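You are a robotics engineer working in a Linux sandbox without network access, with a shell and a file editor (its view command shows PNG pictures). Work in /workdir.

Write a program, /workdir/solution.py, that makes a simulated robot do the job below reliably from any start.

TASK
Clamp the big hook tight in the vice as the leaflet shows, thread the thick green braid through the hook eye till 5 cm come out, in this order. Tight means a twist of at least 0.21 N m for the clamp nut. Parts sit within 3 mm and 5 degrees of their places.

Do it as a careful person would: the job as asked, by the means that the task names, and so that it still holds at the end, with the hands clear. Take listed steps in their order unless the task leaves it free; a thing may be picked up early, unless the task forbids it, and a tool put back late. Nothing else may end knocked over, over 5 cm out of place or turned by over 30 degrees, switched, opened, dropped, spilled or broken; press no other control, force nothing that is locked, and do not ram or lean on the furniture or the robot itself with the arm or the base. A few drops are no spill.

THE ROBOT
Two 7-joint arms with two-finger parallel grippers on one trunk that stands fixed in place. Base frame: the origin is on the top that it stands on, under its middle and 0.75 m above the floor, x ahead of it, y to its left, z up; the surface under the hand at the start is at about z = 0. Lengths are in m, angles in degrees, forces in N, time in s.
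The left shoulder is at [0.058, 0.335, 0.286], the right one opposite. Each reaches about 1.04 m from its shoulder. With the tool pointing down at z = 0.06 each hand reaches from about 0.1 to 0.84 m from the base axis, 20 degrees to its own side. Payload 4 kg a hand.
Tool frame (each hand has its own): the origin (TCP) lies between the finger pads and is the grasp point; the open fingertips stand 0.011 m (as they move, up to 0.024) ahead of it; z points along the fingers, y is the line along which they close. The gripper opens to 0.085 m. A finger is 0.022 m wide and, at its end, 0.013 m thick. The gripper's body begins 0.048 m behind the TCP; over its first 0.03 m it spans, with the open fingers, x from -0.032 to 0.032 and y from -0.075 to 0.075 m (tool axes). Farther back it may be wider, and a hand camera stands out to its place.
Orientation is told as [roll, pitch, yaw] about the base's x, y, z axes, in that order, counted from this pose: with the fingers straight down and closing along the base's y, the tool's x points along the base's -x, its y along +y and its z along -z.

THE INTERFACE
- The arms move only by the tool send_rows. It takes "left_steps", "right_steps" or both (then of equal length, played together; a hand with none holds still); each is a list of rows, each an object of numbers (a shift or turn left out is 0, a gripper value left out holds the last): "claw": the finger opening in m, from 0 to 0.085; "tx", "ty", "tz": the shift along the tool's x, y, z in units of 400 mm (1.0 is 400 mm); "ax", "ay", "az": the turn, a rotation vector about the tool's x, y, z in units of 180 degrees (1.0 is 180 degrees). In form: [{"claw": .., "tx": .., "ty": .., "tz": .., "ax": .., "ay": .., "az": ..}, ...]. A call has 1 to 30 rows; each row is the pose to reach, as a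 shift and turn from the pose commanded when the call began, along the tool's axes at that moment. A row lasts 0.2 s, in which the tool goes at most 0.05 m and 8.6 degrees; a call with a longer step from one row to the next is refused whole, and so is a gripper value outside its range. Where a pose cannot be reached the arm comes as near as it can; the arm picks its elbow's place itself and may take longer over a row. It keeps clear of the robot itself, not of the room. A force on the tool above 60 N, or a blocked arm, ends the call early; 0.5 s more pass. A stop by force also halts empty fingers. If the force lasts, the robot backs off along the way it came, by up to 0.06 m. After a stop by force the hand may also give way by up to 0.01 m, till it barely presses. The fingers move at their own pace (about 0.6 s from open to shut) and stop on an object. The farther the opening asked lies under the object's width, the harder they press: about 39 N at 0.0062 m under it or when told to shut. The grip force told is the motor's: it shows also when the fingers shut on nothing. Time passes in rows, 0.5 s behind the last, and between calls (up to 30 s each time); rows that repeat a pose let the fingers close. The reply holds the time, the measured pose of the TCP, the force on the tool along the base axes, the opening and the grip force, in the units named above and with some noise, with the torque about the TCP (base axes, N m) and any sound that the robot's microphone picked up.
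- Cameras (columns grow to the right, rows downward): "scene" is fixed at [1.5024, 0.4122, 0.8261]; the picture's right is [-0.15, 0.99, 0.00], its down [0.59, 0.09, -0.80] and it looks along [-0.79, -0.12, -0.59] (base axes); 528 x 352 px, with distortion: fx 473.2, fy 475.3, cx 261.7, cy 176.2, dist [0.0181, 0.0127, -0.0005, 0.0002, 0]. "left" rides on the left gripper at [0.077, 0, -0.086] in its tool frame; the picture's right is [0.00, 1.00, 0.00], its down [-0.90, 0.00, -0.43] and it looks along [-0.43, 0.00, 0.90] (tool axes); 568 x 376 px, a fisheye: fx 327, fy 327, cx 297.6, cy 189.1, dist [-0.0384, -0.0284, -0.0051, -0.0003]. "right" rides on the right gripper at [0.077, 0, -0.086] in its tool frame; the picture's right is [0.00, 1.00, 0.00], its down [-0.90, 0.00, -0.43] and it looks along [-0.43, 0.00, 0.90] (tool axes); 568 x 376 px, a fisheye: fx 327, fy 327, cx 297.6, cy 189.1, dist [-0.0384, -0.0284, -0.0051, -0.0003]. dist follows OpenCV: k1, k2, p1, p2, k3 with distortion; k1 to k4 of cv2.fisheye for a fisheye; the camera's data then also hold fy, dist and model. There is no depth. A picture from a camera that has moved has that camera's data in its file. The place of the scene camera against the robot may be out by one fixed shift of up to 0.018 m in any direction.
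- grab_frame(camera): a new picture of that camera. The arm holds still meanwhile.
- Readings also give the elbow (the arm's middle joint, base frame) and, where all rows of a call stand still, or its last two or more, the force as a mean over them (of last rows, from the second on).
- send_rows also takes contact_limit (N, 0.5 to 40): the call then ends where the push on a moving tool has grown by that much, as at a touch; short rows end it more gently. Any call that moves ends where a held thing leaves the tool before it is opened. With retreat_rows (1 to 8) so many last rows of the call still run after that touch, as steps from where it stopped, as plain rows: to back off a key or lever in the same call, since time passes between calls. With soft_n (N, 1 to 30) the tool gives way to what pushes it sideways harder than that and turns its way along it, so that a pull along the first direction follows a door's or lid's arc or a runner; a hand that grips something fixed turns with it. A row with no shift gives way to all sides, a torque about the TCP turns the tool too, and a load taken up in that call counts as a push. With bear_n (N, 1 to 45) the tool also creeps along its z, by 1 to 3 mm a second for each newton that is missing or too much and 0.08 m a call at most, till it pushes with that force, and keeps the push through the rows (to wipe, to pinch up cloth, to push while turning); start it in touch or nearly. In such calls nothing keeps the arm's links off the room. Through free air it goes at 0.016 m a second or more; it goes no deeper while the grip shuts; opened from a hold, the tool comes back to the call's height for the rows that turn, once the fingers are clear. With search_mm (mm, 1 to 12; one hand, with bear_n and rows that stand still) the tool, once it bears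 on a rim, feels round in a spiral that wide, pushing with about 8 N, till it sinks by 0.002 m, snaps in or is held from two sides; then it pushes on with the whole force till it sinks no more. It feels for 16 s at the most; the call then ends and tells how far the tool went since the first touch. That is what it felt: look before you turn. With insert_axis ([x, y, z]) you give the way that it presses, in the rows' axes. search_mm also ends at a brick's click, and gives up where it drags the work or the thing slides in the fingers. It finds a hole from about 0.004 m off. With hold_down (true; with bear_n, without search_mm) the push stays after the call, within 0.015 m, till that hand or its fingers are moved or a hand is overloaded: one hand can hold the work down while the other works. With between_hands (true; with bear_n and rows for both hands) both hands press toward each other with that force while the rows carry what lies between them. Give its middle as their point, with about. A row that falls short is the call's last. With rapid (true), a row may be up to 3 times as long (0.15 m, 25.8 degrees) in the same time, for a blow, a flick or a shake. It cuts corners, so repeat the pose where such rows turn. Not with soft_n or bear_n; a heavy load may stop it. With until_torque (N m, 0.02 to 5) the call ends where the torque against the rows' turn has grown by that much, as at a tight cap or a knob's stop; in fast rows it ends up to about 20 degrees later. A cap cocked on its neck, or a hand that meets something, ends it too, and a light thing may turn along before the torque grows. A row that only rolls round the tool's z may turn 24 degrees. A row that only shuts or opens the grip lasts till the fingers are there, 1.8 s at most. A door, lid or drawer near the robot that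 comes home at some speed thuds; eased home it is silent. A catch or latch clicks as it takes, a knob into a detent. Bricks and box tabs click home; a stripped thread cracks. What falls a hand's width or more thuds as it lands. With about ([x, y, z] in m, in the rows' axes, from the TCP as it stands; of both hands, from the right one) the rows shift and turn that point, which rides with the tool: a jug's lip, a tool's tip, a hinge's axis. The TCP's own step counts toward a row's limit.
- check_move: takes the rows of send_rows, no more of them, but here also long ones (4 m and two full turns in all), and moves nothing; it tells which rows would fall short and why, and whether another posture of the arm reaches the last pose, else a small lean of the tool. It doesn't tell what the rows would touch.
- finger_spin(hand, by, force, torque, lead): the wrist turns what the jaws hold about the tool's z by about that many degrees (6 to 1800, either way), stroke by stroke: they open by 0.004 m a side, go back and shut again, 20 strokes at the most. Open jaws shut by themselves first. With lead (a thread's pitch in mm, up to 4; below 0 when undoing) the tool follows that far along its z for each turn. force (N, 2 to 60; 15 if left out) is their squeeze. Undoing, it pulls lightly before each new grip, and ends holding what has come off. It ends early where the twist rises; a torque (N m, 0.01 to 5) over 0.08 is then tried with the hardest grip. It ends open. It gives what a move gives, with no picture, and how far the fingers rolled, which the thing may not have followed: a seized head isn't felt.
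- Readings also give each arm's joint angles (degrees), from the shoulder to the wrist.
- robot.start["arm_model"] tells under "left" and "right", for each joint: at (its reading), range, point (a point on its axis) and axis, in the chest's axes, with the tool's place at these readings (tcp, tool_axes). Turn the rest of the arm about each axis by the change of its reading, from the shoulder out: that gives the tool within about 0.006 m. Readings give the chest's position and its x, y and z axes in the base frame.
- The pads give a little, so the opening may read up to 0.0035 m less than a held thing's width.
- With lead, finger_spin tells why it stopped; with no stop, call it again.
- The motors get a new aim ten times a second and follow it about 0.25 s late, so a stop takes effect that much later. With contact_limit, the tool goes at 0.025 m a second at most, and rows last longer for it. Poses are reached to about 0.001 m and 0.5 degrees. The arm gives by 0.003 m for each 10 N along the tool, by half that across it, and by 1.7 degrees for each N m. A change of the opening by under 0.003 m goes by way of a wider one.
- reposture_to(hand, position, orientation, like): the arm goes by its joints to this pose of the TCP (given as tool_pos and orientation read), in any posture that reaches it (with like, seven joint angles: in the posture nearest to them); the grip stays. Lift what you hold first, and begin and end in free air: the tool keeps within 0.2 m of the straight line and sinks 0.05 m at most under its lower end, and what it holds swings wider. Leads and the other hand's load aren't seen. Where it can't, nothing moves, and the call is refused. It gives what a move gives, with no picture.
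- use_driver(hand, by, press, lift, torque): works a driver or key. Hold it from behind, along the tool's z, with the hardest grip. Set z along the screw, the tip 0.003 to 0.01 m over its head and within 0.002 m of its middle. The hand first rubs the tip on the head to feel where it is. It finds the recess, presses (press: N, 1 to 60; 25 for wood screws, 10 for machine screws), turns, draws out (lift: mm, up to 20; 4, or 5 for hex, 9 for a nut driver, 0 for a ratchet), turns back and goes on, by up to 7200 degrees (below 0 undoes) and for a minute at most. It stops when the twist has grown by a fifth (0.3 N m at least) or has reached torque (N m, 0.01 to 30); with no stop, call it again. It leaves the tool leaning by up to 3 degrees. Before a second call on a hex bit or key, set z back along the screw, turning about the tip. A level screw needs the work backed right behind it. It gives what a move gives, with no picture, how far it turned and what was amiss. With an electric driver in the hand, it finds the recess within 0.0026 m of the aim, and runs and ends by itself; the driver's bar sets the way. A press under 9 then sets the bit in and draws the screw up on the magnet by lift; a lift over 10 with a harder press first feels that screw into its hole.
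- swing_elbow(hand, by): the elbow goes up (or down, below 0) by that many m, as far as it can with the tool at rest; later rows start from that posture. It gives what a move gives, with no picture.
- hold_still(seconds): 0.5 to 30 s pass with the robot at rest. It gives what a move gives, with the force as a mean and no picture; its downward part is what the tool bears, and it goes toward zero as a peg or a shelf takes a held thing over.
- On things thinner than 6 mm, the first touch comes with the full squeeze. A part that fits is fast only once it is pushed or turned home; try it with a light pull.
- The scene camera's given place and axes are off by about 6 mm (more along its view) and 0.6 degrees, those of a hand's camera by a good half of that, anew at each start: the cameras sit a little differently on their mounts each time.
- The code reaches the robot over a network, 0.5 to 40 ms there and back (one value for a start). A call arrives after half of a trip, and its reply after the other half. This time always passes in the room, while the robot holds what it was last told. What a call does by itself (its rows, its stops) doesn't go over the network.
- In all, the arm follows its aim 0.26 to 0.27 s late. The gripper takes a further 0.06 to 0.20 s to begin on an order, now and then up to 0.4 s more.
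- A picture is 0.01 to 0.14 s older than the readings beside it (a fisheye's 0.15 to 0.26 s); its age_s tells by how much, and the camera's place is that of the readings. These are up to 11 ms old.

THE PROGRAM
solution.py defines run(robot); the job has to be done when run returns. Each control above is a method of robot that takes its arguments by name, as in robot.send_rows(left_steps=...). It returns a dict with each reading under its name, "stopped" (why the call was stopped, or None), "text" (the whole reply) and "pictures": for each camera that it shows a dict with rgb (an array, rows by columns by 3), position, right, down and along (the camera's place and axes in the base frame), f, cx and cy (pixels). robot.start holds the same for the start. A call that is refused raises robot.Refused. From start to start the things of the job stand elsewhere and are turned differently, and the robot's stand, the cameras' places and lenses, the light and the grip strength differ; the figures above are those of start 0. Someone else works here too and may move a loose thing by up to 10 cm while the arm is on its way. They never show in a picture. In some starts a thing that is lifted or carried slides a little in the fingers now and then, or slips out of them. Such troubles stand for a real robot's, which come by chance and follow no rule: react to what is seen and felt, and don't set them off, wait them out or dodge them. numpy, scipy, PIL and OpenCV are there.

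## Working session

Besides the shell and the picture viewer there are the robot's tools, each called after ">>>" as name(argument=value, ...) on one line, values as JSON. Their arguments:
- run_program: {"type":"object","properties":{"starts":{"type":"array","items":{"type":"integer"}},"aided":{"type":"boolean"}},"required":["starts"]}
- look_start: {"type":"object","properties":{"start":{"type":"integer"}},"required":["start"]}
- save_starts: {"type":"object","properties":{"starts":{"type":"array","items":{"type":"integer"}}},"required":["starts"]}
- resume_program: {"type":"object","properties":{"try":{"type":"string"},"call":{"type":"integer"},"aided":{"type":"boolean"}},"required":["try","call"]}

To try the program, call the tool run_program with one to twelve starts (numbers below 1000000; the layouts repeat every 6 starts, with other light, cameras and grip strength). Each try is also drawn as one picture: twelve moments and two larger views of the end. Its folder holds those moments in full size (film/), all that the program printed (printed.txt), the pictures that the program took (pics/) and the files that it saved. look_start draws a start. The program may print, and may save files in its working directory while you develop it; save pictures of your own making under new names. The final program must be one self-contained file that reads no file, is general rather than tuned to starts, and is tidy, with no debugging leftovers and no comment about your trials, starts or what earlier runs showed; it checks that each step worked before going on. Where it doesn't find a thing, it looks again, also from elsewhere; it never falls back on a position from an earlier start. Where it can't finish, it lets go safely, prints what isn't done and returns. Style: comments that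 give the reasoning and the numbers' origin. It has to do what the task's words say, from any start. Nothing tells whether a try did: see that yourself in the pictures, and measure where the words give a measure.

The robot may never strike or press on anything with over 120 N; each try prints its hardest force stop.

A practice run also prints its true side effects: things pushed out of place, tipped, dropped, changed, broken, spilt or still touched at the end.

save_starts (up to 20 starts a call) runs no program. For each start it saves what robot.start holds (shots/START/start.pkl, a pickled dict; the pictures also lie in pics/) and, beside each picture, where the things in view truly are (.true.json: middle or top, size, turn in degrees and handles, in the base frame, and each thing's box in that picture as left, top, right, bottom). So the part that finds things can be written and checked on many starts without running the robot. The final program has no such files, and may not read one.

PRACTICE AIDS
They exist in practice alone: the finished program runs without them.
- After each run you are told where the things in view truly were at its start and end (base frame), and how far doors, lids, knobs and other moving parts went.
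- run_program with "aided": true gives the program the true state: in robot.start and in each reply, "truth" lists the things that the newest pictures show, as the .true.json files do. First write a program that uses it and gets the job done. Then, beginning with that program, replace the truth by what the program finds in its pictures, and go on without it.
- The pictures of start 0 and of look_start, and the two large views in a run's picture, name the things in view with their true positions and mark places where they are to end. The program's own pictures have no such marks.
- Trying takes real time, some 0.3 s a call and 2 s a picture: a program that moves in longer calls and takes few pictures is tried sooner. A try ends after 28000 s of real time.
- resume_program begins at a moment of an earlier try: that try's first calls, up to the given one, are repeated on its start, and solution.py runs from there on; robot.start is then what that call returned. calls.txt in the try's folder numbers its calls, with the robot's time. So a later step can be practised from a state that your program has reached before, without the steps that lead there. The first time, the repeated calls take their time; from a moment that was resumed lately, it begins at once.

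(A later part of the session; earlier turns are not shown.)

View /workdir/v/scenes_a.png

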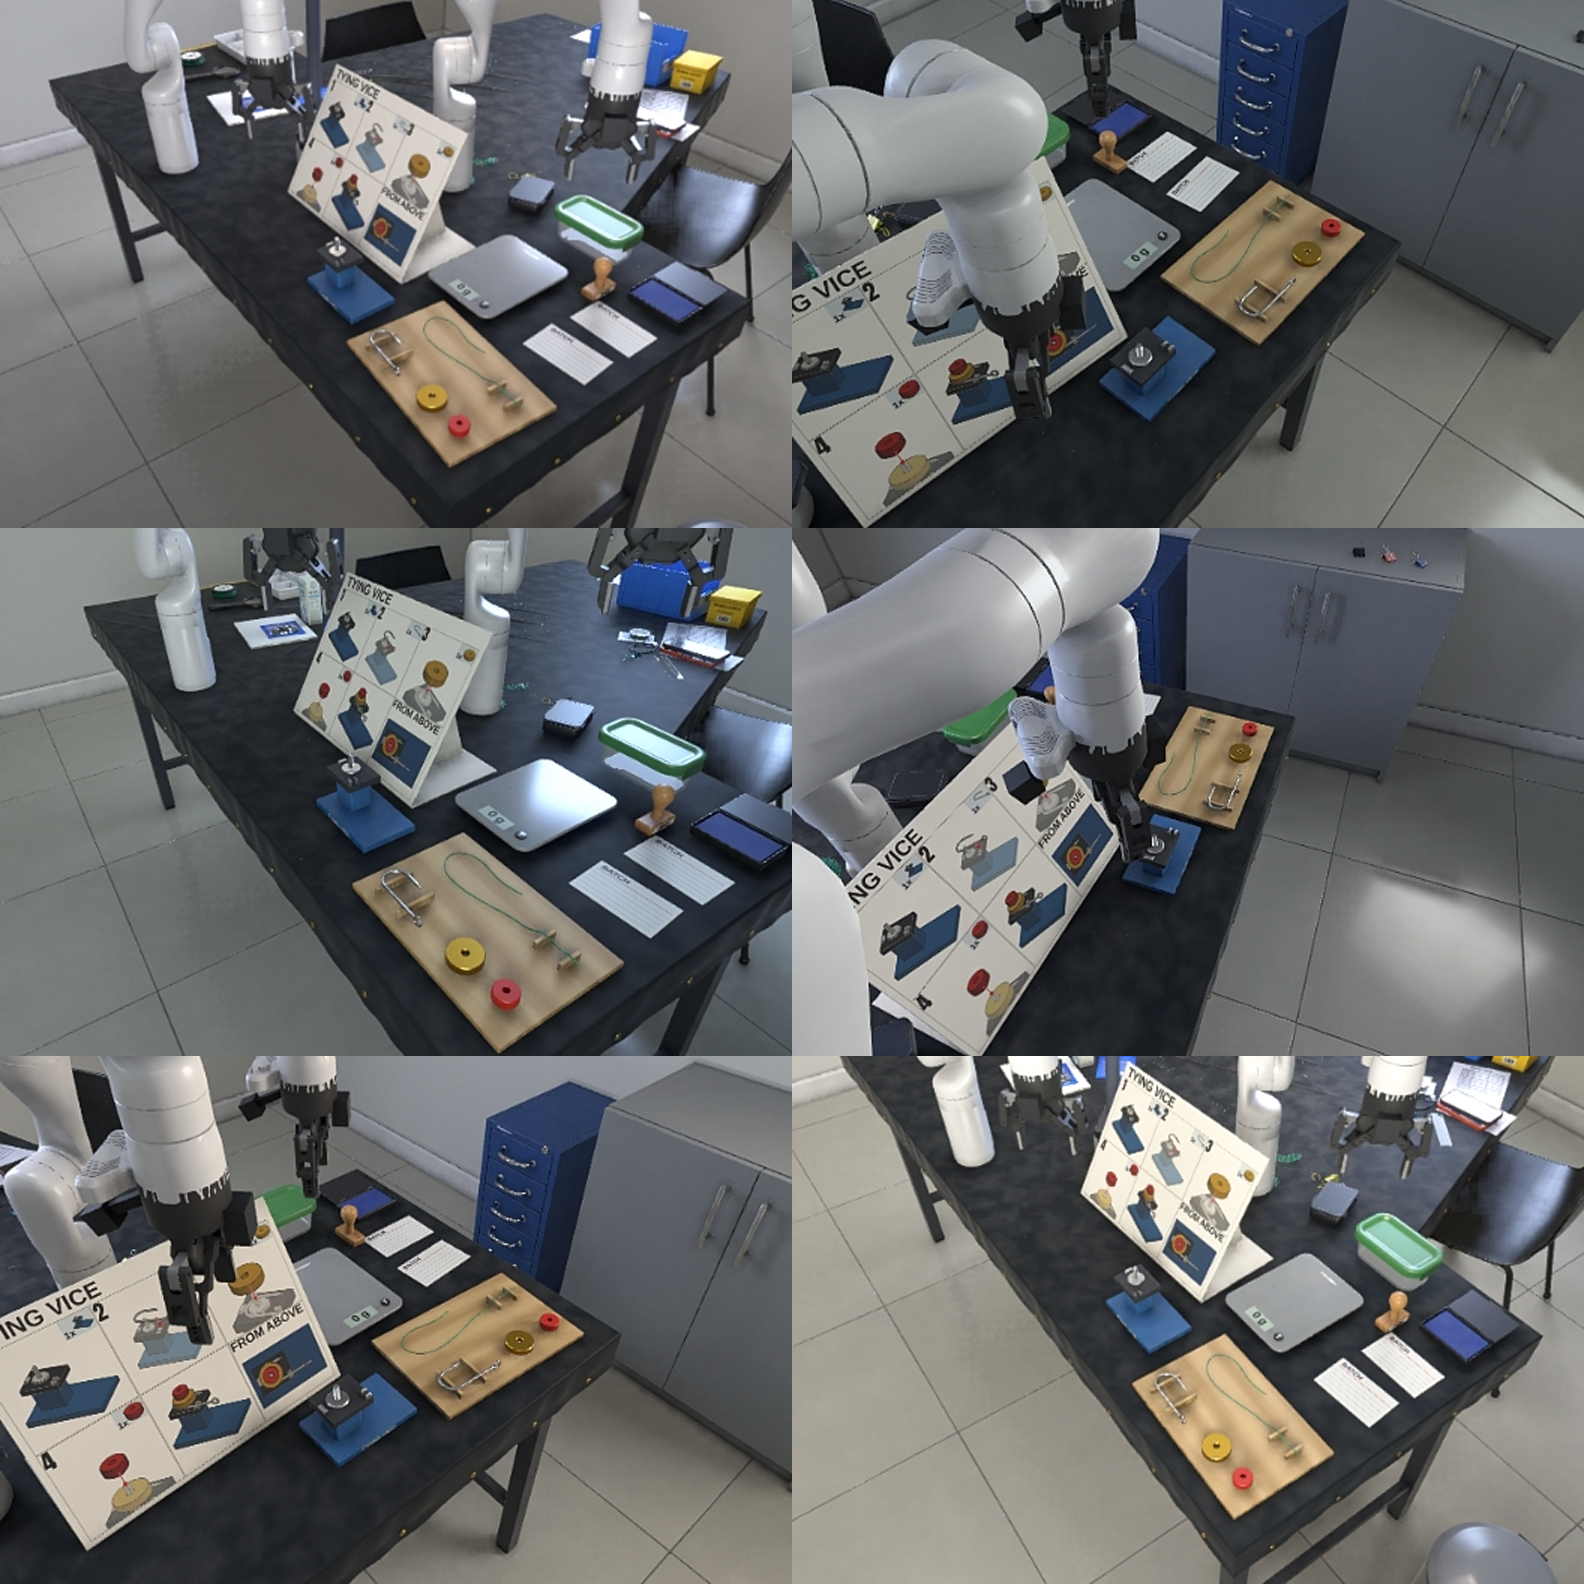

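View /workdir/v/scenes_b.png

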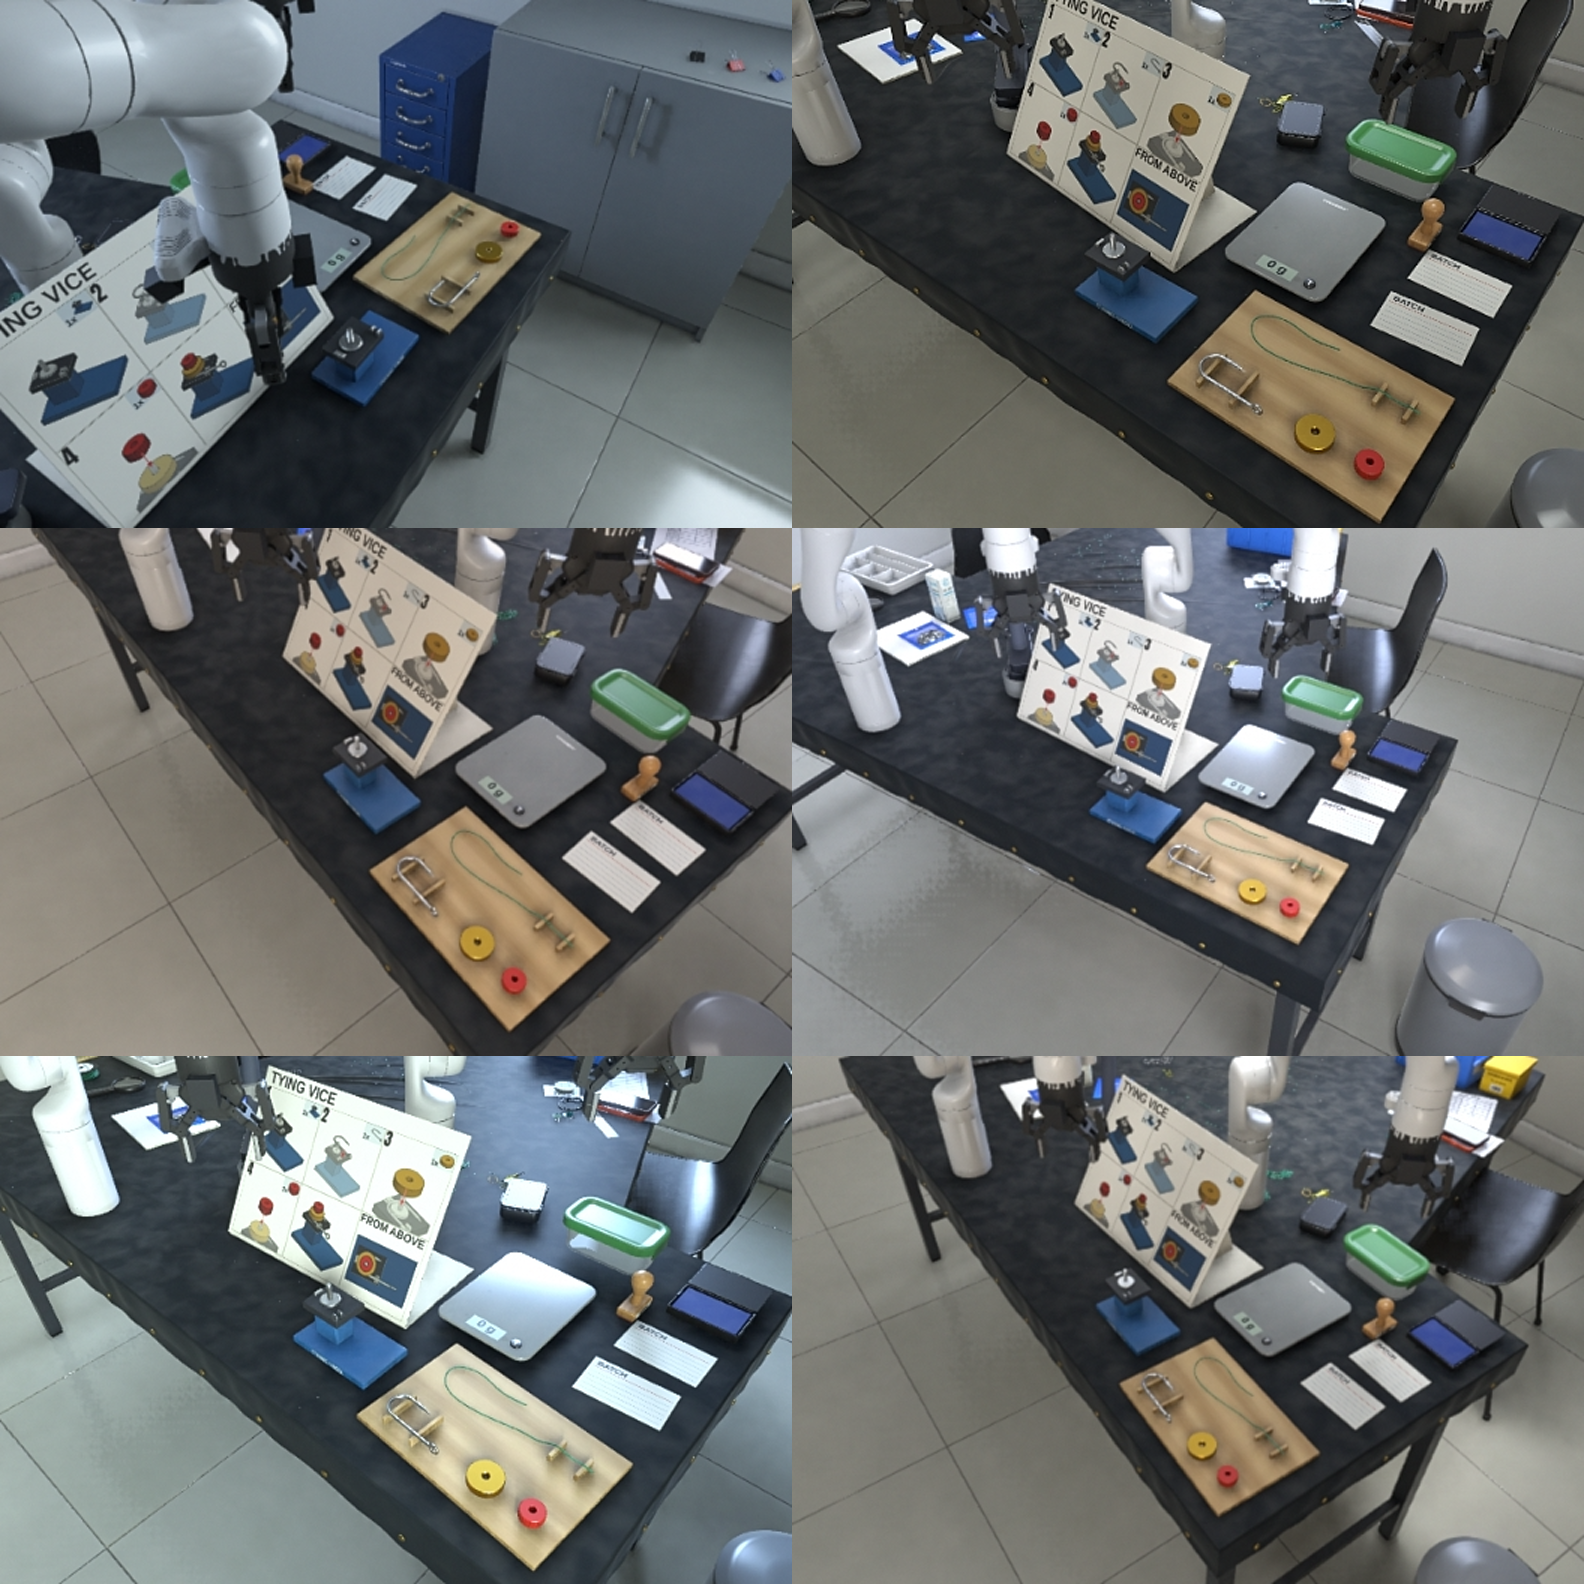

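```bash
cd /workdir; python3 -c "
import json
for s in range(12):
    d=json.load(open(f'shots/{s}/pics/000_scene.true.json'))
    print('--',s, [t['name'] for t in d['things']])
    for t in d['things']:
        if any(k in t['name'] for k in ('hook','clamp','braid','vice')):
            print('   ',{k:v for k,v in t.items() if k not in ('box','tilt')})
"
```

```text
-- 0 ['big hook', 'clamp disc', 'clamp nut', 'thick green braid', 'hook eye', 'rubber stamp', 'vice leaflet', 'lid', 'batch card', 'tying vice', 'kitchen scale', 'batch card', 'ink pad', 'kitchen scale tare button', 'rig tub', 'ink pad lid']
    {'name': 'big hook', 'centre': [0.658, 0.279, 0.023], 'size': [0.107, 0.044, 0.018], 'yaw': 40.0, 'foot_top_z': [0.014, 0.032]}
    {'name': 'clamp disc', 'centre': [0.746, 0.354, 0.015], 'size': [0.048, 0.048, 0.012], 'yaw': 40.0, 'foot_top_z': [0.009, 0.021]}
    {'name': 'clamp nut', 'centre': [0.8, 0.399, 0.019], 'size': [0.032, 0.032, 0.019], 'yaw': 40.0, 'foot_top_z': [0.009, 0.028]}
    {'name': 'thick green braid', 'centre': [0.634, 0.391, 0.012], 'corners': [[0.553, 0.347, 0.01], [0.579, 0.324, 0.01], [0.75, 0.484, 0.021], [0.75, 0.484, 0.021]], 'top_z': 0.022}
    {'name': 'hook eye', 'top': [0.705, 0.294, 0.023], 'size': [0.01, 0.01], 'yaw': 40.0}
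    {'name': 'vice leaflet', 'centre': [0.24, 0.184, 0.133], 'size': [0.42, 0.193, 0.265], 'yaw': 45.0, 'foot_top_z': [0.0, 0.265]}
    {'name': 'tying vice', 'centre': [0.495, 0.177, 0.053], 'size': [0.15, 0.095, 0.106], 'yaw': 45.0, 'foot_top_z': [0.0, 0.106]}
-- 1 ['big hook', 'clamp disc', 'clamp nut', 'thick green braid', 'hook eye', 'kitchen scale', 'kitchen scale tare button', 'vice leaflet', 'tying vice', 'rubber stamp', 'lid', 'batch card', 'rig tub', 'batch card', 'vice parts board', 'ink pad']
    {'name': 'big hook', 'centre': [0.67, 0.288, 0.023], 'size': [0.107, 0.044, 0.018], 'yaw': 44.0, 'foot_top_z': [0.014, 0.032]}
    {'name': 'clamp disc', 'centre': [0.752, 0.368, 0.015], 'size': [0.048, 0.048, 0.012], 'yaw': 44.0, 'foot_top_z': [0.009, 0.021]}
    {'name': 'clamp nut', 'centre': [0.803, 0.417, 0.019], 'size': [0.032, 0.032, 0.019], 'yaw': 44.0, 'foot_top_z': [0.009, 0.028]}
    {'name': 'thick green braid', 'centre': [0.637, 0.397, 0.012], 'corners': [[0.746, 0.499, 0.021], [0.559, 0.348, 0.01], [0.587, 0.327, 0.01], [0.746, 0.499, 0.021]], 'top_z': 0.022}
    {'name': 'hook eye', 'top': [0.715, 0.305, 0.023], 'size': [0.01, 0.01], 'yaw': 44.0}
    {'name': 'vice leaflet', 'centre': [0.227, 0.182, 0.133], 'size': [0.42, 0.193, 0.265], 'yaw': 38.0, 'foot_top_z': [0.0, 0.265]}
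    {'name': 'tying vice', 'centre': [0.495, 0.177, 0.053], 'size': [0.15, 0.095, 0.106], 'yaw': 45.0, 'foot_top_z': [0.0, 0.106]}
    {'name': 'vice parts board', 'centre': [0.685, 0.38, 0.011], 'size': [0.3, 0.2, 0.021], 'yaw': 44.0, 'foot_top_z': [0.0, 0.021]}
-- 2 ['big hook', 'clamp disc', 'clamp nut', 'thick green braid', 'hook eye', 'vice leaflet', 'tying vice', 'rubber stamp', 'kitchen scale tare button', 'kitchen scale', 'lid', 'batch card', 'batch card', 'rig tub', 'ink pad', 'ink pad lid']
    {'name': 'big hook', 'centre': [0.674, 0.281, 0.023], 'size': [0.107, 0.044, 0.018], 'yaw': 45.0, 'foot_top_z': [0.014, 0.032]}
    {'name': 'clamp disc', 'centre': [0.755, 0.362, 0.015], 'size': [0.048, 0.048, 0.012], 'yaw': 45.0, 'foot_top_z': [0.009, 0.021]}
    {'name': 'clamp nut', 'centre': [0.805, 0.412, 0.019], 'size': [0.032, 0.032, 0.019], 'yaw': 45.0, 'foot_top_z': [0.009, 0.028]}
    {'name': 'thick green braid', 'centre': [0.64, 0.39, 0.012], 'corners': [[0.747, 0.493, 0.021], [0.563, 0.339, 0.01], [0.591, 0.318, 0.01], [0.747, 0.493, 0.021]], 'top_z': 0.022}
    {'name': 'hook eye', 'top': [0.719, 0.299, 0.023], 'size': [0.01, 0.01], 'yaw': 45.0}
    {'name': 'vice leaflet', 'centre': [0.241, 0.162, 0.133], 'size': [0.42, 0.193, 0.265], 'yaw': 46.0, 'foot_top_z': [0.0, 0.265]}
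    {'name': 'tying vice', 'centre': [0.495, 0.177, 0.053], 'size': [0.15, 0.095, 0.106], 'yaw': 45.0, 'foot_top_z': [0.0, 0.106]}
-- 3 ['big hook', 'clamp disc', 'clamp nut', 'thick green braid', 'hook eye', 'kitchen scale', 'kitchen scale tare button', 'vice leaflet', 'rubber stamp', 'tying vice', 'lid', 'batch card', 'rig tub', 'batch card', 'vice parts board']
    {'name': 'big hook', 'centre': [0.659, 0.254, 0.023], 'size': [0.107, 0.044, 0.018], 'yaw': 44.0, 'foot_top_z': [0.014, 0.032]}
    {'name': 'clamp disc', 'centre': [0.742, 0.334, 0.015], 'size': [0.048, 0.048, 0.012], 'yaw': 44.0, 'foot_top_z': [0.009, 0.021]}
    {'name': 'clamp nut', 'centre': [0.792, 0.383, 0.019], 'size': [0.032, 0.032, 0.019], 'yaw': 44.0, 'foot_top_z': [0.009, 0.028]}
    {'name': 'thick green braid', 'centre': [0.627, 0.364, 0.012], 'corners': [[0.736, 0.465, 0.021], [0.549, 0.314, 0.01], [0.577, 0.293, 0.01], [0.736, 0.465, 0.021]], 'top_z': 0.022}
    {'name': 'hook eye', 'top': [0.704, 0.272, 0.023], 'size': [0.01, 0.01], 'yaw': 44.0}
    {'name': 'vice leaflet', 'centre': [0.222, 0.18, 0.133], 'size': [0.42, 0.193, 0.265], 'yaw': 40.0, 'foot_top_z': [0.0, 0.265]}
    {'name': 'tying vice', 'centre': [0.495, 0.177, 0.053], 'size': [0.15, 0.095, 0.106], 'yaw': 45.0, 'foot_top_z': [0.0, 0.106]}
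    {'name': 'vice parts board', 'centre': [0.675, 0.346, 0.011], 'size': [0.3, 0.2, 0.021], 'yaw': 44.0, 'foot_top_z': [0.0, 0.021]}
-- 4 ['big hook', 'clamp disc', 'clamp nut', 'thick green braid', 'hook eye', 'kitchen scale', 'kitchen scale tare button', 'vice leaflet', 'rubber stamp', 'lid', 'tying vice', 'rig tub', 'batch card', 'batch card', 'vice parts board', 'hook box lid']
    {'name': 'big hook', 'centre': [0.657, 0.269, 0.023], 'size': [0.107, 0.044, 0.018], 'yaw': 41.0, 'foot_top_z': [0.014, 0.032]}
    {'name': 'clamp disc', 'centre': [0.745, 0.344, 0.015], 'size': [0.048, 0.048, 0.012], 'yaw': 41.0, 'foot_top_z': [0.009, 0.021]}
    {'name': 'clamp nut', 'centre': [0.798, 0.39, 0.019], 'size': [0.032, 0.032, 0.019], 'yaw': 41.0, 'foot_top_z': [0.009, 0.028]}
    {'name': 'thick green braid', 'centre': [0.632, 0.38, 0.012], 'corners': [[0.551, 0.335, 0.01], [0.577, 0.313, 0.01], [0.747, 0.475, 0.021], [0.747, 0.475, 0.021]], 'top_z': 0.022}
    {'name': 'hook eye', 'top': [0.704, 0.284, 0.023], 'size': [0.01, 0.01], 'yaw': 41.0}
    {'name': 'vice leaflet', 'centre': [0.246, 0.169, 0.133], 'size': [0.42, 0.193, 0.265], 'yaw': 48.0, 'foot_top_z': [0.0, 0.265]}
    {'name': 'tying vice', 'centre': [0.495, 0.177, 0.053], 'size': [0.15, 0.095, 0.106], 'yaw': 45.0, 'foot_top_z': [0.0, 0.106]}
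    {'name': 'vice parts board', 'centre': [0.678, 0.36, 0.011], 'size': [0.3, 0.2, 0.021], 'yaw': 41.0, 'foot_top_z': [0.0, 0.021]}
    {'name': 'hook box lid', 'centre': [0.124, 0.51, 0.029], 'handles': [[0.128, 0.466, 0.029]], 'moves': 'turns', 'axis': [-0.93, 0.36, 0.0], 'pivot': [0.138, 0.546, 0.027], 'now': -0.0, 'shut_open': [0.0, 160.0]}
-- 5 ['big hook', 'clamp disc', 'clamp nut', 'thick green braid', 'hook eye', 'lid', 'vice leaflet', 'rubber stamp', 'kitchen scale', 'tying vice', 'rig tub', 'kitchen scale tare button', 'batch card', 'batch card', 'ink pad', 'ink pad lid']
    {'name': 'big hook', 'centre': [0.677, 0.264, 0.023], 'size': [0.107, 0.044, 0.018], 'yaw': 43.0, 'foot_top_z': [0.014, 0.032]}
    {'name': 'clamp disc', 'centre': [0.761, 0.344, 0.015], 'size': [0.048, 0.048, 0.012], 'yaw': 43.0, 'foot_top_z': [0.009, 0.021]}
    {'name': 'clamp nut', 'centre': [0.812, 0.392, 0.019], 'size': [0.032, 0.032, 0.019], 'yaw': 43.0, 'foot_top_z': [0.009, 0.028]}
    {'name': 'thick green braid', 'centre': [0.646, 0.374, 0.012], 'corners': [[0.757, 0.474, 0.021], [0.568, 0.326, 0.01], [0.595, 0.304, 0.01], [0.757, 0.474, 0.021]], 'top_z': 0.022}
    {'name': 'hook eye', 'top': [0.723, 0.281, 0.023], 'size': [0.01, 0.01], 'yaw': 43.0}
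    {'name': 'vice leaflet', 'centre': [0.23, 0.176, 0.133], 'size': [0.42, 0.193, 0.265], 'yaw': 48.0, 'foot_top_z': [0.0, 0.265]}
    {'name': 'tying vice', 'centre': [0.495, 0.177, 0.053], 'size': [0.15, 0.095, 0.106], 'yaw': 45.0, 'foot_top_z': [0.0, 0.106]}
-- 6 ['big hook', 'clamp disc', 'clamp nut', 'thick green braid', 'hook eye', 'vice leaflet', 'tying vice', 'kitchen scale', 'kitchen scale tare button', 'rubber stamp', 'lid', 'rig tub', 'batch card', 'batch card', 'vice parts board', 'ink pad']
    {'name': 'big hook', 'centre': [0.658, 0.279, 0.023], 'size': [0.107, 0.044, 0.018], 'yaw': 40.0, 'foot_top_z': [0.014, 0.032]}
    {'name': 'clamp disc', 'centre': [0.746, 0.354, 0.015], 'size': [0.048, 0.048, 0.012], 'yaw': 40.0, 'foot_top_z': [0.009, 0.021]}
    {'name': 'clamp nut', 'centre': [0.8, 0.399, 0.019], 'size': [0.032, 0.032, 0.019], 'yaw': 40.0, 'foot_top_z': [0.009, 0.028]}
    {'name': 'thick green braid', 'centre': [0.634, 0.391, 0.012], 'corners': [[0.553, 0.347, 0.01], [0.579, 0.324, 0.01], [0.75, 0.484, 0.021], [0.75, 0.484, 0.021]], 'top_z': 0.022}
    {'name': 'hook eye', 'top': [0.705, 0.294, 0.023], 'size': [0.01, 0.01], 'yaw': 40.0}
    {'name': 'vice leaflet', 'centre': [0.24, 0.184, 0.133], 'size': [0.42, 0.193, 0.265], 'yaw': 45.0, 'foot_top_z': [0.0, 0.265]}
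    {'name': 'tying vice', 'centre': [0.495, 0.177, 0.053], 'size': [0.15, 0.095, 0.106], 'yaw': 45.0, 'foot_top_z': [0.0, 0.106]}
    {'name': 'vice parts board', 'centre': [0.68, 0.37, 0.011], 'size': [0.3, 0.2, 0.021], 'yaw': 40.0, 'foot_top_z': [0.0, 0.021]}
-- 7 ['big hook', 'clamp disc', 'clamp nut', 'thick green braid', 'hook eye', 'rubber stamp', 'kitchen scale tare button', 'kitchen scale', 'batch card', 'batch card', 'lid', 'vice leaflet', 'ink pad', 'rig tub', 'tying vice', 'ink pad lid']
    {'name': 'big hook', 'centre': [0.669, 0.288, 0.023], 'size': [0.107, 0.044, 0.018], 'yaw': 44.0, 'foot_top_z': [0.014, 0.032]}
    {'name': 'clamp disc', 'centre': [0.752, 0.368, 0.015], 'size': [0.048, 0.048, 0.012], 'yaw': 44.0, 'foot_top_z': [0.009, 0.021]}
    {'name': 'clamp nut', 'centre': [0.802, 0.417, 0.019], 'size': [0.032, 0.032, 0.019], 'yaw': 44.0, 'foot_top_z': [0.009, 0.028]}
    {'name': 'thick green braid', 'centre': [0.637, 0.397, 0.012], 'corners': [[0.746, 0.499, 0.021], [0.559, 0.348, 0.01], [0.587, 0.327, 0.01], [0.746, 0.499, 0.021]], 'top_z': 0.022}
    {'name': 'hook eye', 'top': [0.715, 0.306, 0.023], 'size': [0.01, 0.01], 'yaw': 44.0}
    {'name': 'vice leaflet', 'centre': [0.227, 0.182, 0.133], 'size': [0.42, 0.193, 0.265], 'yaw': 38.0, 'foot_top_z': [0.0, 0.265]}
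    {'name': 'tying vice', 'centre': [0.495, 0.177, 0.053], 'size': [0.15, 0.095, 0.106], 'yaw': 45.0, 'foot_top_z': [0.0, 0.106]}
-- 8 ['big hook', 'clamp disc', 'clamp nut', 'thick green braid', 'hook eye', 'vice leaflet', 'kitchen scale', 'kitchen scale tare button', 'tying vice', 'rubber stamp', 'lid', 'batch card', 'rig tub', 'batch card', 'vice parts board', 'ink pad']
    {'name': 'big hook', 'centre': [0.674, 0.281, 0.023], 'size': [0.107, 0.044, 0.018], 'yaw': 45.0, 'foot_top_z': [0.014, 0.032]}
    {'name': 'clamp disc', 'centre': [0.755, 0.362, 0.015], 'size': [0.048, 0.048, 0.012], 'yaw': 45.0, 'foot_top_z': [0.009, 0.021]}
    {'name': 'clamp nut', 'centre': [0.805, 0.412, 0.019], 'size': [0.032, 0.032, 0.019], 'yaw': 45.0, 'foot_top_z': [0.009, 0.028]}
    {'name': 'thick green braid', 'centre': [0.64, 0.39, 0.012], 'corners': [[0.747, 0.493, 0.021], [0.563, 0.339, 0.01], [0.591, 0.318, 0.01], [0.747, 0.493, 0.021]], 'top_z': 0.022}
    {'name': 'hook eye', 'top': [0.719, 0.299, 0.023], 'size': [0.01, 0.01], 'yaw': 45.0}
    {'name': 'vice leaflet', 'centre': [0.241, 0.162, 0.133], 'size': [0.42, 0.193, 0.265], 'yaw': 46.0, 'foot_top_z': [0.0, 0.265]}
    {'name': 'tying vice', 'centre': [0.495, 0.177, 0.053], 'size': [0.15, 0.095, 0.106], 'yaw': 45.0, 'foot_top_z': [0.0, 0.106]}
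    {'name': 'vice parts board', 'centre': [0.688, 0.373, 0.011], 'size': [0.3, 0.2, 0.021], 'yaw': 45.0, 'foot_top_z': [0.0, 0.021]}
-- 9 ['big hook', 'clamp disc', 'clamp nut', 'thick green braid', 'hook eye', 'kitchen scale tare button', 'kitchen scale', 'rubber stamp', 'batch card', 'vice leaflet', 'batch card', 'lid', 'tying vice', 'vice parts board', 'rig tub', 'ink pad']
    {'name': 'big hook', 'centre': [0.659, 0.254, 0.023], 'size': [0.107, 0.044, 0.018], 'yaw': 44.0, 'foot_top_z': [0.014, 0.032]}
    {'name': 'clamp disc', 'centre': [0.742, 0.334, 0.015], 'size': [0.048, 0.048, 0.012], 'yaw': 44.0, 'foot_top_z': [0.009, 0.021]}
    {'name': 'clamp nut', 'centre': [0.792, 0.383, 0.019], 'size': [0.032, 0.032, 0.019], 'yaw': 44.0, 'foot_top_z': [0.009, 0.028]}
    {'name': 'thick green braid', 'centre': [0.627, 0.364, 0.012], 'corners': [[0.736, 0.465, 0.021], [0.549, 0.315, 0.01], [0.577, 0.293, 0.01], [0.736, 0.465, 0.021]], 'top_z': 0.022}
    {'name': 'hook eye', 'top': [0.704, 0.272, 0.023], 'size': [0.01, 0.01], 'yaw': 44.0}
    {'name': 'vice leaflet', 'centre': [0.222, 0.18, 0.133], 'size': [0.42, 0.193, 0.265], 'yaw': 40.0, 'foot_top_z': [0.0, 0.265]}
    {'name': 'tying vice', 'centre': [0.495, 0.177, 0.053], 'size': [0.15, 0.095, 0.106], 'yaw': 45.0, 'foot_top_z': [0.0, 0.106]}
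    {'name': 'vice parts board', 'centre': [0.675, 0.346, 0.011], 'size': [0.3, 0.2, 0.021], 'yaw': 44.0, 'foot_top_z': [0.0, 0.021]}
-- 10 ['big hook', 'clamp disc', 'clamp nut', 'thick green braid', 'hook eye', 'vice leaflet', 'tying vice', 'rubber stamp', 'lid', 'kitchen scale', 'kitchen scale tare button', 'rig tub', 'batch card', 'batch card', 'ink pad', 'ink pad lid']
    {'name': 'big hook', 'centre': [0.657, 0.269, 0.023], 'size': [0.107, 0.044, 0.018], 'yaw': 41.0, 'foot_top_z': [0.014, 0.032]}
    {'name': 'clamp disc', 'centre': [0.745, 0.344, 0.015], 'size': [0.048, 0.048, 0.012], 'yaw': 41.0, 'foot_top_z': [0.009, 0.021]}
    {'name': 'clamp nut', 'centre': [0.798, 0.39, 0.019], 'size': [0.032, 0.032, 0.019], 'yaw': 41.0, 'foot_top_z': [0.009, 0.028]}
    {'name': 'thick green braid', 'centre': [0.632, 0.38, 0.012], 'corners': [[0.551, 0.335, 0.01], [0.577, 0.313, 0.01], [0.747, 0.475, 0.021], [0.747, 0.475, 0.021]], 'top_z': 0.022}
    {'name': 'hook eye', 'top': [0.704, 0.284, 0.023], 'size': [0.01, 0.01], 'yaw': 41.0}
    {'name': 'vice leaflet', 'centre': [0.246, 0.169, 0.133], 'size': [0.42, 0.193, 0.265], 'yaw': 48.0, 'foot_top_z': [0.0, 0.265]}
    {'name': 'tying vice', 'centre': [0.495, 0.177, 0.053], 'size': [0.15, 0.095, 0.106], 'yaw': 45.0, 'foot_top_z': [0.0, 0.106]}
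-- 11 ['big hook', 'clamp disc', 'clamp nut', 'thick green braid', 'hook eye', 'rubber stamp', 'lid', 'vice leaflet', 'batch card', 'rig tub', 'tying vice', 'ink pad', 'kitchen scale', 'kitchen scale tare button', 'batch card', 'ink pad lid']
    {'name': 'big hook', 'centre': [0.677, 0.264, 0.023], 'size': [0.107, 0.044, 0.018], 'yaw': 43.0, 'foot_top_z': [0.014, 0.032]}
    {'name': 'clamp disc', 'centre': [0.761, 0.344, 0.015], 'size': [0.048, 0.048, 0.012], 'yaw': 43.0, 'foot_top_z': [0.009, 0.021]}
    {'name': 'clamp nut', 'centre': [0.812, 0.392, 0.019], 'size': [0.032, 0.032, 0.019], 'yaw': 43.0, 'foot_top_z': [0.009, 0.028]}
    {'name': 'thick green braid', 'centre': [0.646, 0.374, 0.012], 'corners': [[0.757, 0.474, 0.021], [0.568, 0.326, 0.01], [0.595, 0.304, 0.01], [0.757, 0.474, 0.021]], 'top_z': 0.022}
    {'name': 'hook eye', 'top': [0.723, 0.281, 0.023], 'size': [0.01, 0.01], 'yaw': 43.0}
    {'name': 'vice leaflet', 'centre': [0.23, 0.176, 0.133], 'size': [0.42, 0.193, 0.265], 'yaw': 48.0, 'foot_top_z': [0.0, 0.265]}
    {'name': 'tying vice', 'centre': [0.495, 0.177, 0.053], 'size': [0.15, 0.095, 0.106], 'yaw': 45.0, 'foot_top_z': [0.0, 0.106]}
```

```bash
mkdir -p /workdir/dev && cd /workdir/dev && cat > lib0.py <<'EOF'
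import numpy as np, cv2, pickle, time
from scipy.spatial.transform import Rotation as Rot
R0 = np.diag([-1.0, 1.0, -1.0])
def rot(axis, deg):
    axis=np.asarray(axis,float)
    return Rot.from_rotvec(axis/np.linalg.norm(axis)*np.radians(deg)).as_matrix()
def from_rpy(rpy): return Rot.from_euler('xyz', rpy, degrees=True).as_matrix() @ R0
def to_rpy(R): return Rot.from_matrix(R @ R0.T).as_euler('xyz', degrees=True)
def down(yaw, tilt=0.0):
    # tilt>0: fingers lean toward the look direction
    return rot([0,0,1],yaw) @ rot([0,1,0],-tilt) @ R0
CAM=np.array([0.077,0,-0.086]); ALONG=np.array([-0.43,0,0.903])
def view_pose(target,yaw,dist,tilt=0.0):
    R=down(yaw,tilt)
    return np.asarray(target)-R@(CAM+ALONG*dist), R
class Arm:
    def __init__(s, robot, side, st):
        s.r=robot; s.side=side; s.st=st
        s.model=robot.start.get('arm_model',{}).get(side)
    def g(s,k): return s.st['last'][s.side+'_'+k]
    @property
    def p(s): return np.array(s.g('tool_pos'))
    @property
    def R(s): return from_rpy(s.g('orientation'))
    @property
    def q(s): return np.array(s.g('joint angles'))
    def note(s,rep,tag=''):
        s.st['last']=rep
        print(tag,s.side,'t',rep['clock'],'p',s.g('tool_pos'),'o',s.g('orientation'),'F',s.g('contact_force'),'T',s.g('wrist_torque'),'w',s.g('width'),s.g('grasp_force'),'q',s.g('joint angles'),'stop',rep['stopped'],list(rep.get('pictures',{})))
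        return rep
    def rows(s,rows,**k):
        return s.note(s.r.send_rows(**{s.side+'_steps':rows},**k),'rows')
    def move(s,p,R=None,claw=None,step=0.04,turn=8.0,**k):
        R0_=s.R; R=R0_ if R is None else R
        d=R0_.T@(np.asarray(p)-s.p); w=Rot.from_matrix(R0_.T@R).as_rotvec()
        n=int(max(1,np.ceil(np.linalg.norm(d)/step),np.ceil(np.degrees(np.linalg.norm(w))/turn)))
        if n>30:
            f=28/n
            s.move(s.p+R0_@d*f,R0_@Rot.from_rotvec(w*f).as_matrix(),claw,step,turn,**k)
            return s.move(p,R,claw,step,turn,**k)
        rows=[]
        for i in range(1,n+1):
            a=d*i/n/0.4; b=w*i/n/np.pi
            r=dict(tx=a[0],ty=a[1],tz=a[2],ax=b[0],ay=b[1],az=b[2])
            if claw is not None: r['claw']=claw
            rows.append({k_:float(v) for k_,v in r.items()})
        return s.rows(rows,**k)
    def grip(s,w): return s.rows([{'claw':float(w)}])
    def repo(s,p,R,like=None):
        k={} if like is None else {'like':[float(x) for x in like]}
        return s.note(s.r.reposture_to(hand=s.side,position=[float(x) for x in p],orientation=[float(x) for x in to_rpy(R)],**k),'repo')
    def pic(s,name=None,cam=None):
        cam=cam or s.side
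        rep=s.r.grab_frame(camera=cam)
        pic=dict(rep['pictures'][cam]); 
        src=rep if s.side+'_tool_pos' in rep else s.st['last']
        pic['p']=np.array(src[s.side+'_tool_pos']); pic['R']=from_rpy(src[s.side+'_orientation']); pic['width']=src[s.side+'_width']
        pic['truth']=rep.get('truth')
        if name: pickle.dump(pic,open(name+'.pkl','wb'))
        return pic
def truth(rep,name):
    for t in rep['truth']:
        if t['name']==name: return t
EOF
cat > e1.py <<'EOF'
def run(robot):
    st={'last':robot.start}; L=Arm(robot,'left',st); Rr=Arm(robot,'right',st)
    print(robot.start['truth'])
    u=np.array([.7071,.7071,0]); v=np.array([-.7071,.7071,0]); z=np.array([0,0,1.])
    vice=np.array([0.495,0.177,0])
    Rr.move([0.5,-0.05,0.33])
    p,R=view_pose(vice-0.17*u+0.16*v+0.13*z,-225,0.36,35)
    Rr.repo(p,R); Rr.pic('leaf')
    print(Rr.r.grab_frame(camera='right').keys())
    for i,(du,dv,dz) in enumerate([(-0.17,0.19,0.19),(-0.04,0.19,0.19),(-0.30,0.19,0.19),(-0.30,0.125,0.065),(-0.17,0.125,0.065),(-0.04,0.125,0.065)]):
        p,R=view_pose(vice+du*u+dv*v+dz*z,-225,0.2 if dz>0.1 else 0.23,25 if dz>0.1 else 15)
        if i==5: p,R=view_pose(vice+du*u+dv*v+dz*z,-225,0.27,10)
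        Rr.move(p,R); Rr.pic(f'leaf{i}')
    head=vice-0.025*u+0.085*z
    Rr.move(Rr.p+0.06*z)
    p,R=view_pose(head,-225,0.21,0); Rr.move(p,R); Rr.pic('vice0')
    p,R=view_pose(head,-225,0.20,35); Rr.move(p,R); Rr.pic('vice1')
    p,R=view_pose(head,-225,0.21,0); Rr.move(p,R)
    p,R=view_pose(head,-135,0.21,0); Rr.move(p,R); Rr.pic('vice2')
    p,R=view_pose(head,-135,0.2,30); Rr.move(p,R); Rr.pic('vice3')
    p,R=view_pose(head,-135,0.2,-25); Rr.move(p+0.03*z,R); Rr.pic('vice4')
    Rr.move([0.5,-0.1,0.3],down(-135))
    hook=np.array([0.658,0.279,0.023])
    L.move([0.6,0.4,0.25],down(-50))
    p,R=view_pose(hook,-50,0.2,0); L.move(p,R); L.pic('hook0')
    p,R=view_pose(hook,-50,0.19,25); L.move(p,R); L.pic('hook1')
    p,R=view_pose(hook,-140,0.2,0); L.move(p,R); L.pic('hook2')
    p,R=view_pose([0.77,0.375,0.02],-50,0.2,0); L.move(p,R); L.pic('disc0')
    p,R=view_pose([0.73,0.465,0.02],-50,0.19,0); L.move(p,R); L.pic('braid0')
    p,R=view_pose([0.68,0.37,0.02],-50,0.32,0); L.move(p,R); L.pic('board0')
EOF
cat lib0.py e1.py > ../solution.py
```

```text
(no output)
```

>>> run_program(starts=[0], aided=true)

```text
start 0: the program ran to its end; ended at 55 s after 42 calls; force stops 0; side effects: none; picture: runs/002_start0/film.png
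truly, at the start (base frame, m): big hook middle [0.658, 0.279, 0.023], turned 40.0 degrees; clamp disc middle [0.746, 0.354, 0.015], turned 40.0 degrees; clamp nut middle [0.8, 0.399, 0.019], turned 40.0 degrees; thick green braid middle [0.634, 0.391, 0.012]; hook eye top [0.705, 0.294, 0.023], turned 40.0 degrees; rubber stamp middle [0.431, 0.629, 0.039], turned 135.0 degrees; vice leaflet middle [0.24, 0.184, 0.133], turned 45.0 degrees; lid middle [0.279, 0.633, 0.059], turned 45.0 degrees; batch card middle [0.527, 0.647, 0.0], turned 45.0 degrees; tying vice middle [0.495, 0.177, 0.053], turned 45.0 degrees; kitchen scale middle [0.417, 0.445, 0.009], turned 45.0 degrees; batch card middle [0.601, 0.566, 0.0], turned 49.0 degrees; ink pad middle [0.453, 0.742, 0.008], turned 45.0 degrees; kitchen scale tare button middle [0.517, 0.423, 0.019], slid to -0.0 (shut 0.0, open 0.002); rig tub middle [0.279, 0.633, 0.03], turned 45.0 degrees; ink pad lid middle [0.401, 0.794, 0.016], turned to 180.0 degrees (shut 0.0, open 180.0)
truly, at the end (base frame, m): big hook middle [0.658, 0.279, 0.023], turned 40.0 degrees; clamp disc middle [0.746, 0.354, 0.015], turned 40.0 degrees; clamp nut middle [0.8, 0.399, 0.019], turned 40.0 degrees; thick green braid middle [0.634, 0.391, 0.012]; hook eye top [0.705, 0.294, 0.023], turned 40.0 degrees; vice parts board middle [0.68, 0.37, 0.011], turned 40.0 degrees; kitchen scale tare button middle [0.517, 0.423, 0.019], slid to -0.0 (shut 0.0, open 0.002); batch card middle [0.601, 0.566, 0.0], turned 49.0 degrees; kitchen scale middle [0.417, 0.445, 0.009], turned 45.0 degrees; batch card middle [0.527, 0.647, 0.0], turned 45.0 degrees; tying vice middle [0.495, 0.177, 0.053], turned 45.0 degrees; rubber stamp middle [0.431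, 0.629, 0.039], turned 135.0 degrees; ink pad middle [0.453, 0.742, 0.008], turned 45.0 degrees; vice leaflet middle [0.24, 0.184, 0.133], turned 45.0 degrees
truly, parts that move: kitchen scale tare button slides from 0 (shut) to 2 (open) mm: -0 at the start, -0 to -0 on the way, -0 at the end; ink pad lid turns from 0 (shut) to 180 (open) degrees: 180 at the start, 180 to 180 on the way, 180 at the end
 right t 26.6 p [0.4852, 0.1505, 0.1879] o [0.2, -0.2, 135.0] F [-0.3, -0.2, -0.2] T [-0.01, 0.02, 0.03] w 0.0853 0.0 q [57.4, 52.9, 25.9, 47.4, -20.7, 83.4, -83.5] stop None []
rows right t 28.2 p [0.5199, 0.1157, 0.1591] o [-0.1, -35.0, 134.9] F [-0.1, 1.2, -0.2] T [-0.01, 0.01, -0.01] w 0.0853 0.1 q [31.9, 59.8, 9.9, 46.1, -41.5, 88.5, -64.7] stop None []
rows right t 30.1 p [0.4876, 0.1508, 0.1883] o [-0.3, 0.3, 135.1] F [0.6, -0.5, -0.6] T [0.0, 0.0, 0.01] w 0.0853 0.0 q [57.4, 52.8, 25.3, 47.5, -19.8, 82.7, -83.8] stop None []
rows right t 33.0 p [0.4872, 0.1682, 0.1891] o [0.0, -0.1, -134.9] F [0.2, -0.3, 0.1] T [0.0, 0.0, 0.03] w 0.0853 0.0 q [52.0, 54.8, 8.7, 40.7, -7.1, 85.0, -1.2] stop None []
rows right t 34.6 p [0.4937, 0.1758, 0.1809] o [-0.2, -7.5, -135.0] F [-0.2, 0.2, -0.4] T [0.02, -0.03, -0.05] w 0.0853 0.0 q [49.2, 72.3, 8.4, 3.7, -9.0, 111.5, -3.9] stop None []
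rows right t 37.0 p [0.455, 0.1375, 0.2048] o [0.1, 24.8, -134.9] F [0.1, -0.1, 0.7] T [-0.01, 0.01, -0.01] w 0.0853 0.2 q [59.3, 30.6, 12.8, 91.0, -7.9, 34.5, 0.9] stop None []
rows right t 39.0 p [0.4998, -0.0992, 0.3009] o [-0.4, 0.3, -135.1] F [0.4, -0.4, 0.2] T [-0.02, 0.02, -0.02] w 0.0853 0.1 q [36.1, 26.3, 14.6, 73.9, -7.0, 80.5, 23.1] stop None []
rows left t 41.7 p [0.6009, 0.4007, 0.249] o [0.2, -0.1, -50.1] F [-0.6, 0.0, -0.9] T [0.0, -0.01, 0.02] w 0.085 0.0 q [-1.2, 34.6, 11.8, 69.3, -6.8, 76.5, -117.4] stop None []
rows left t 43.3 p [0.6508, 0.2852, 0.1164] o [-0.2, 0.3, -50.0] F [-0.4, -0.6, -0.3] T [0.02, 0.0, -0.02] w 0.085 0.0 q [9.2, 48.1, 9.9, 68.8, -8.0, 64.1, -128.9] stop None []
rows left t 45.6 p [0.6312, 0.3094, 0.1001] o [-0.1, -25.3, -49.7] F [-0.2, -0.9, -1.2] T [-0.01, 0.0, 0.02] w 0.085 0.0 q [-15.8, 41.3, -9.9, 94.9, -27.6, 33.9, -99.5] stop None []
rows left t 48.6 p [0.6664, 0.286, 0.1172] o [-0.2, 0.0, -140.1] F [-0.8, -1.4, -0.6] T [0.01, -0.01, 0.0] w 0.085 0.1 q [-2.1, 50.9, -13.5, 64.0, 11.6, 66.4, -51.1] stop None []
rows left t 51.8 p [0.7636, 0.3816, 0.1155] o [0.3, -0.2, -50.0] F [0.4, -0.7, 0.8] T [0.0, 0.01, -0.01] w 0.085 0.0 q [-3.1, 67.8, 6.3, 25.8, -5.9, 86.2, -124.1] stop None []
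rows left t 53.2 p [0.7286, 0.4676, 0.1057] o [-0.2, 0.1, -50.2] F [-0.2, -0.9, 0.1] T [0.03, 0.05, 0.01] w 0.085 0.1 q [-10.7, 63.1, 3.6, 38.0, -3.3, 79.2, -116.9] stop None []
rows left t 54.8 p [0.6412, 0.4167, 0.2234] o [0.1, 0.1, -49.9] F [0.7, 0.3, 0.1] T [-0.02, -0.02, -0.01] w 0.085 0.1 q [-6.6, 41.7, 4.3, 60.6, -2.8, 77.8, -119.7] stop None []
```

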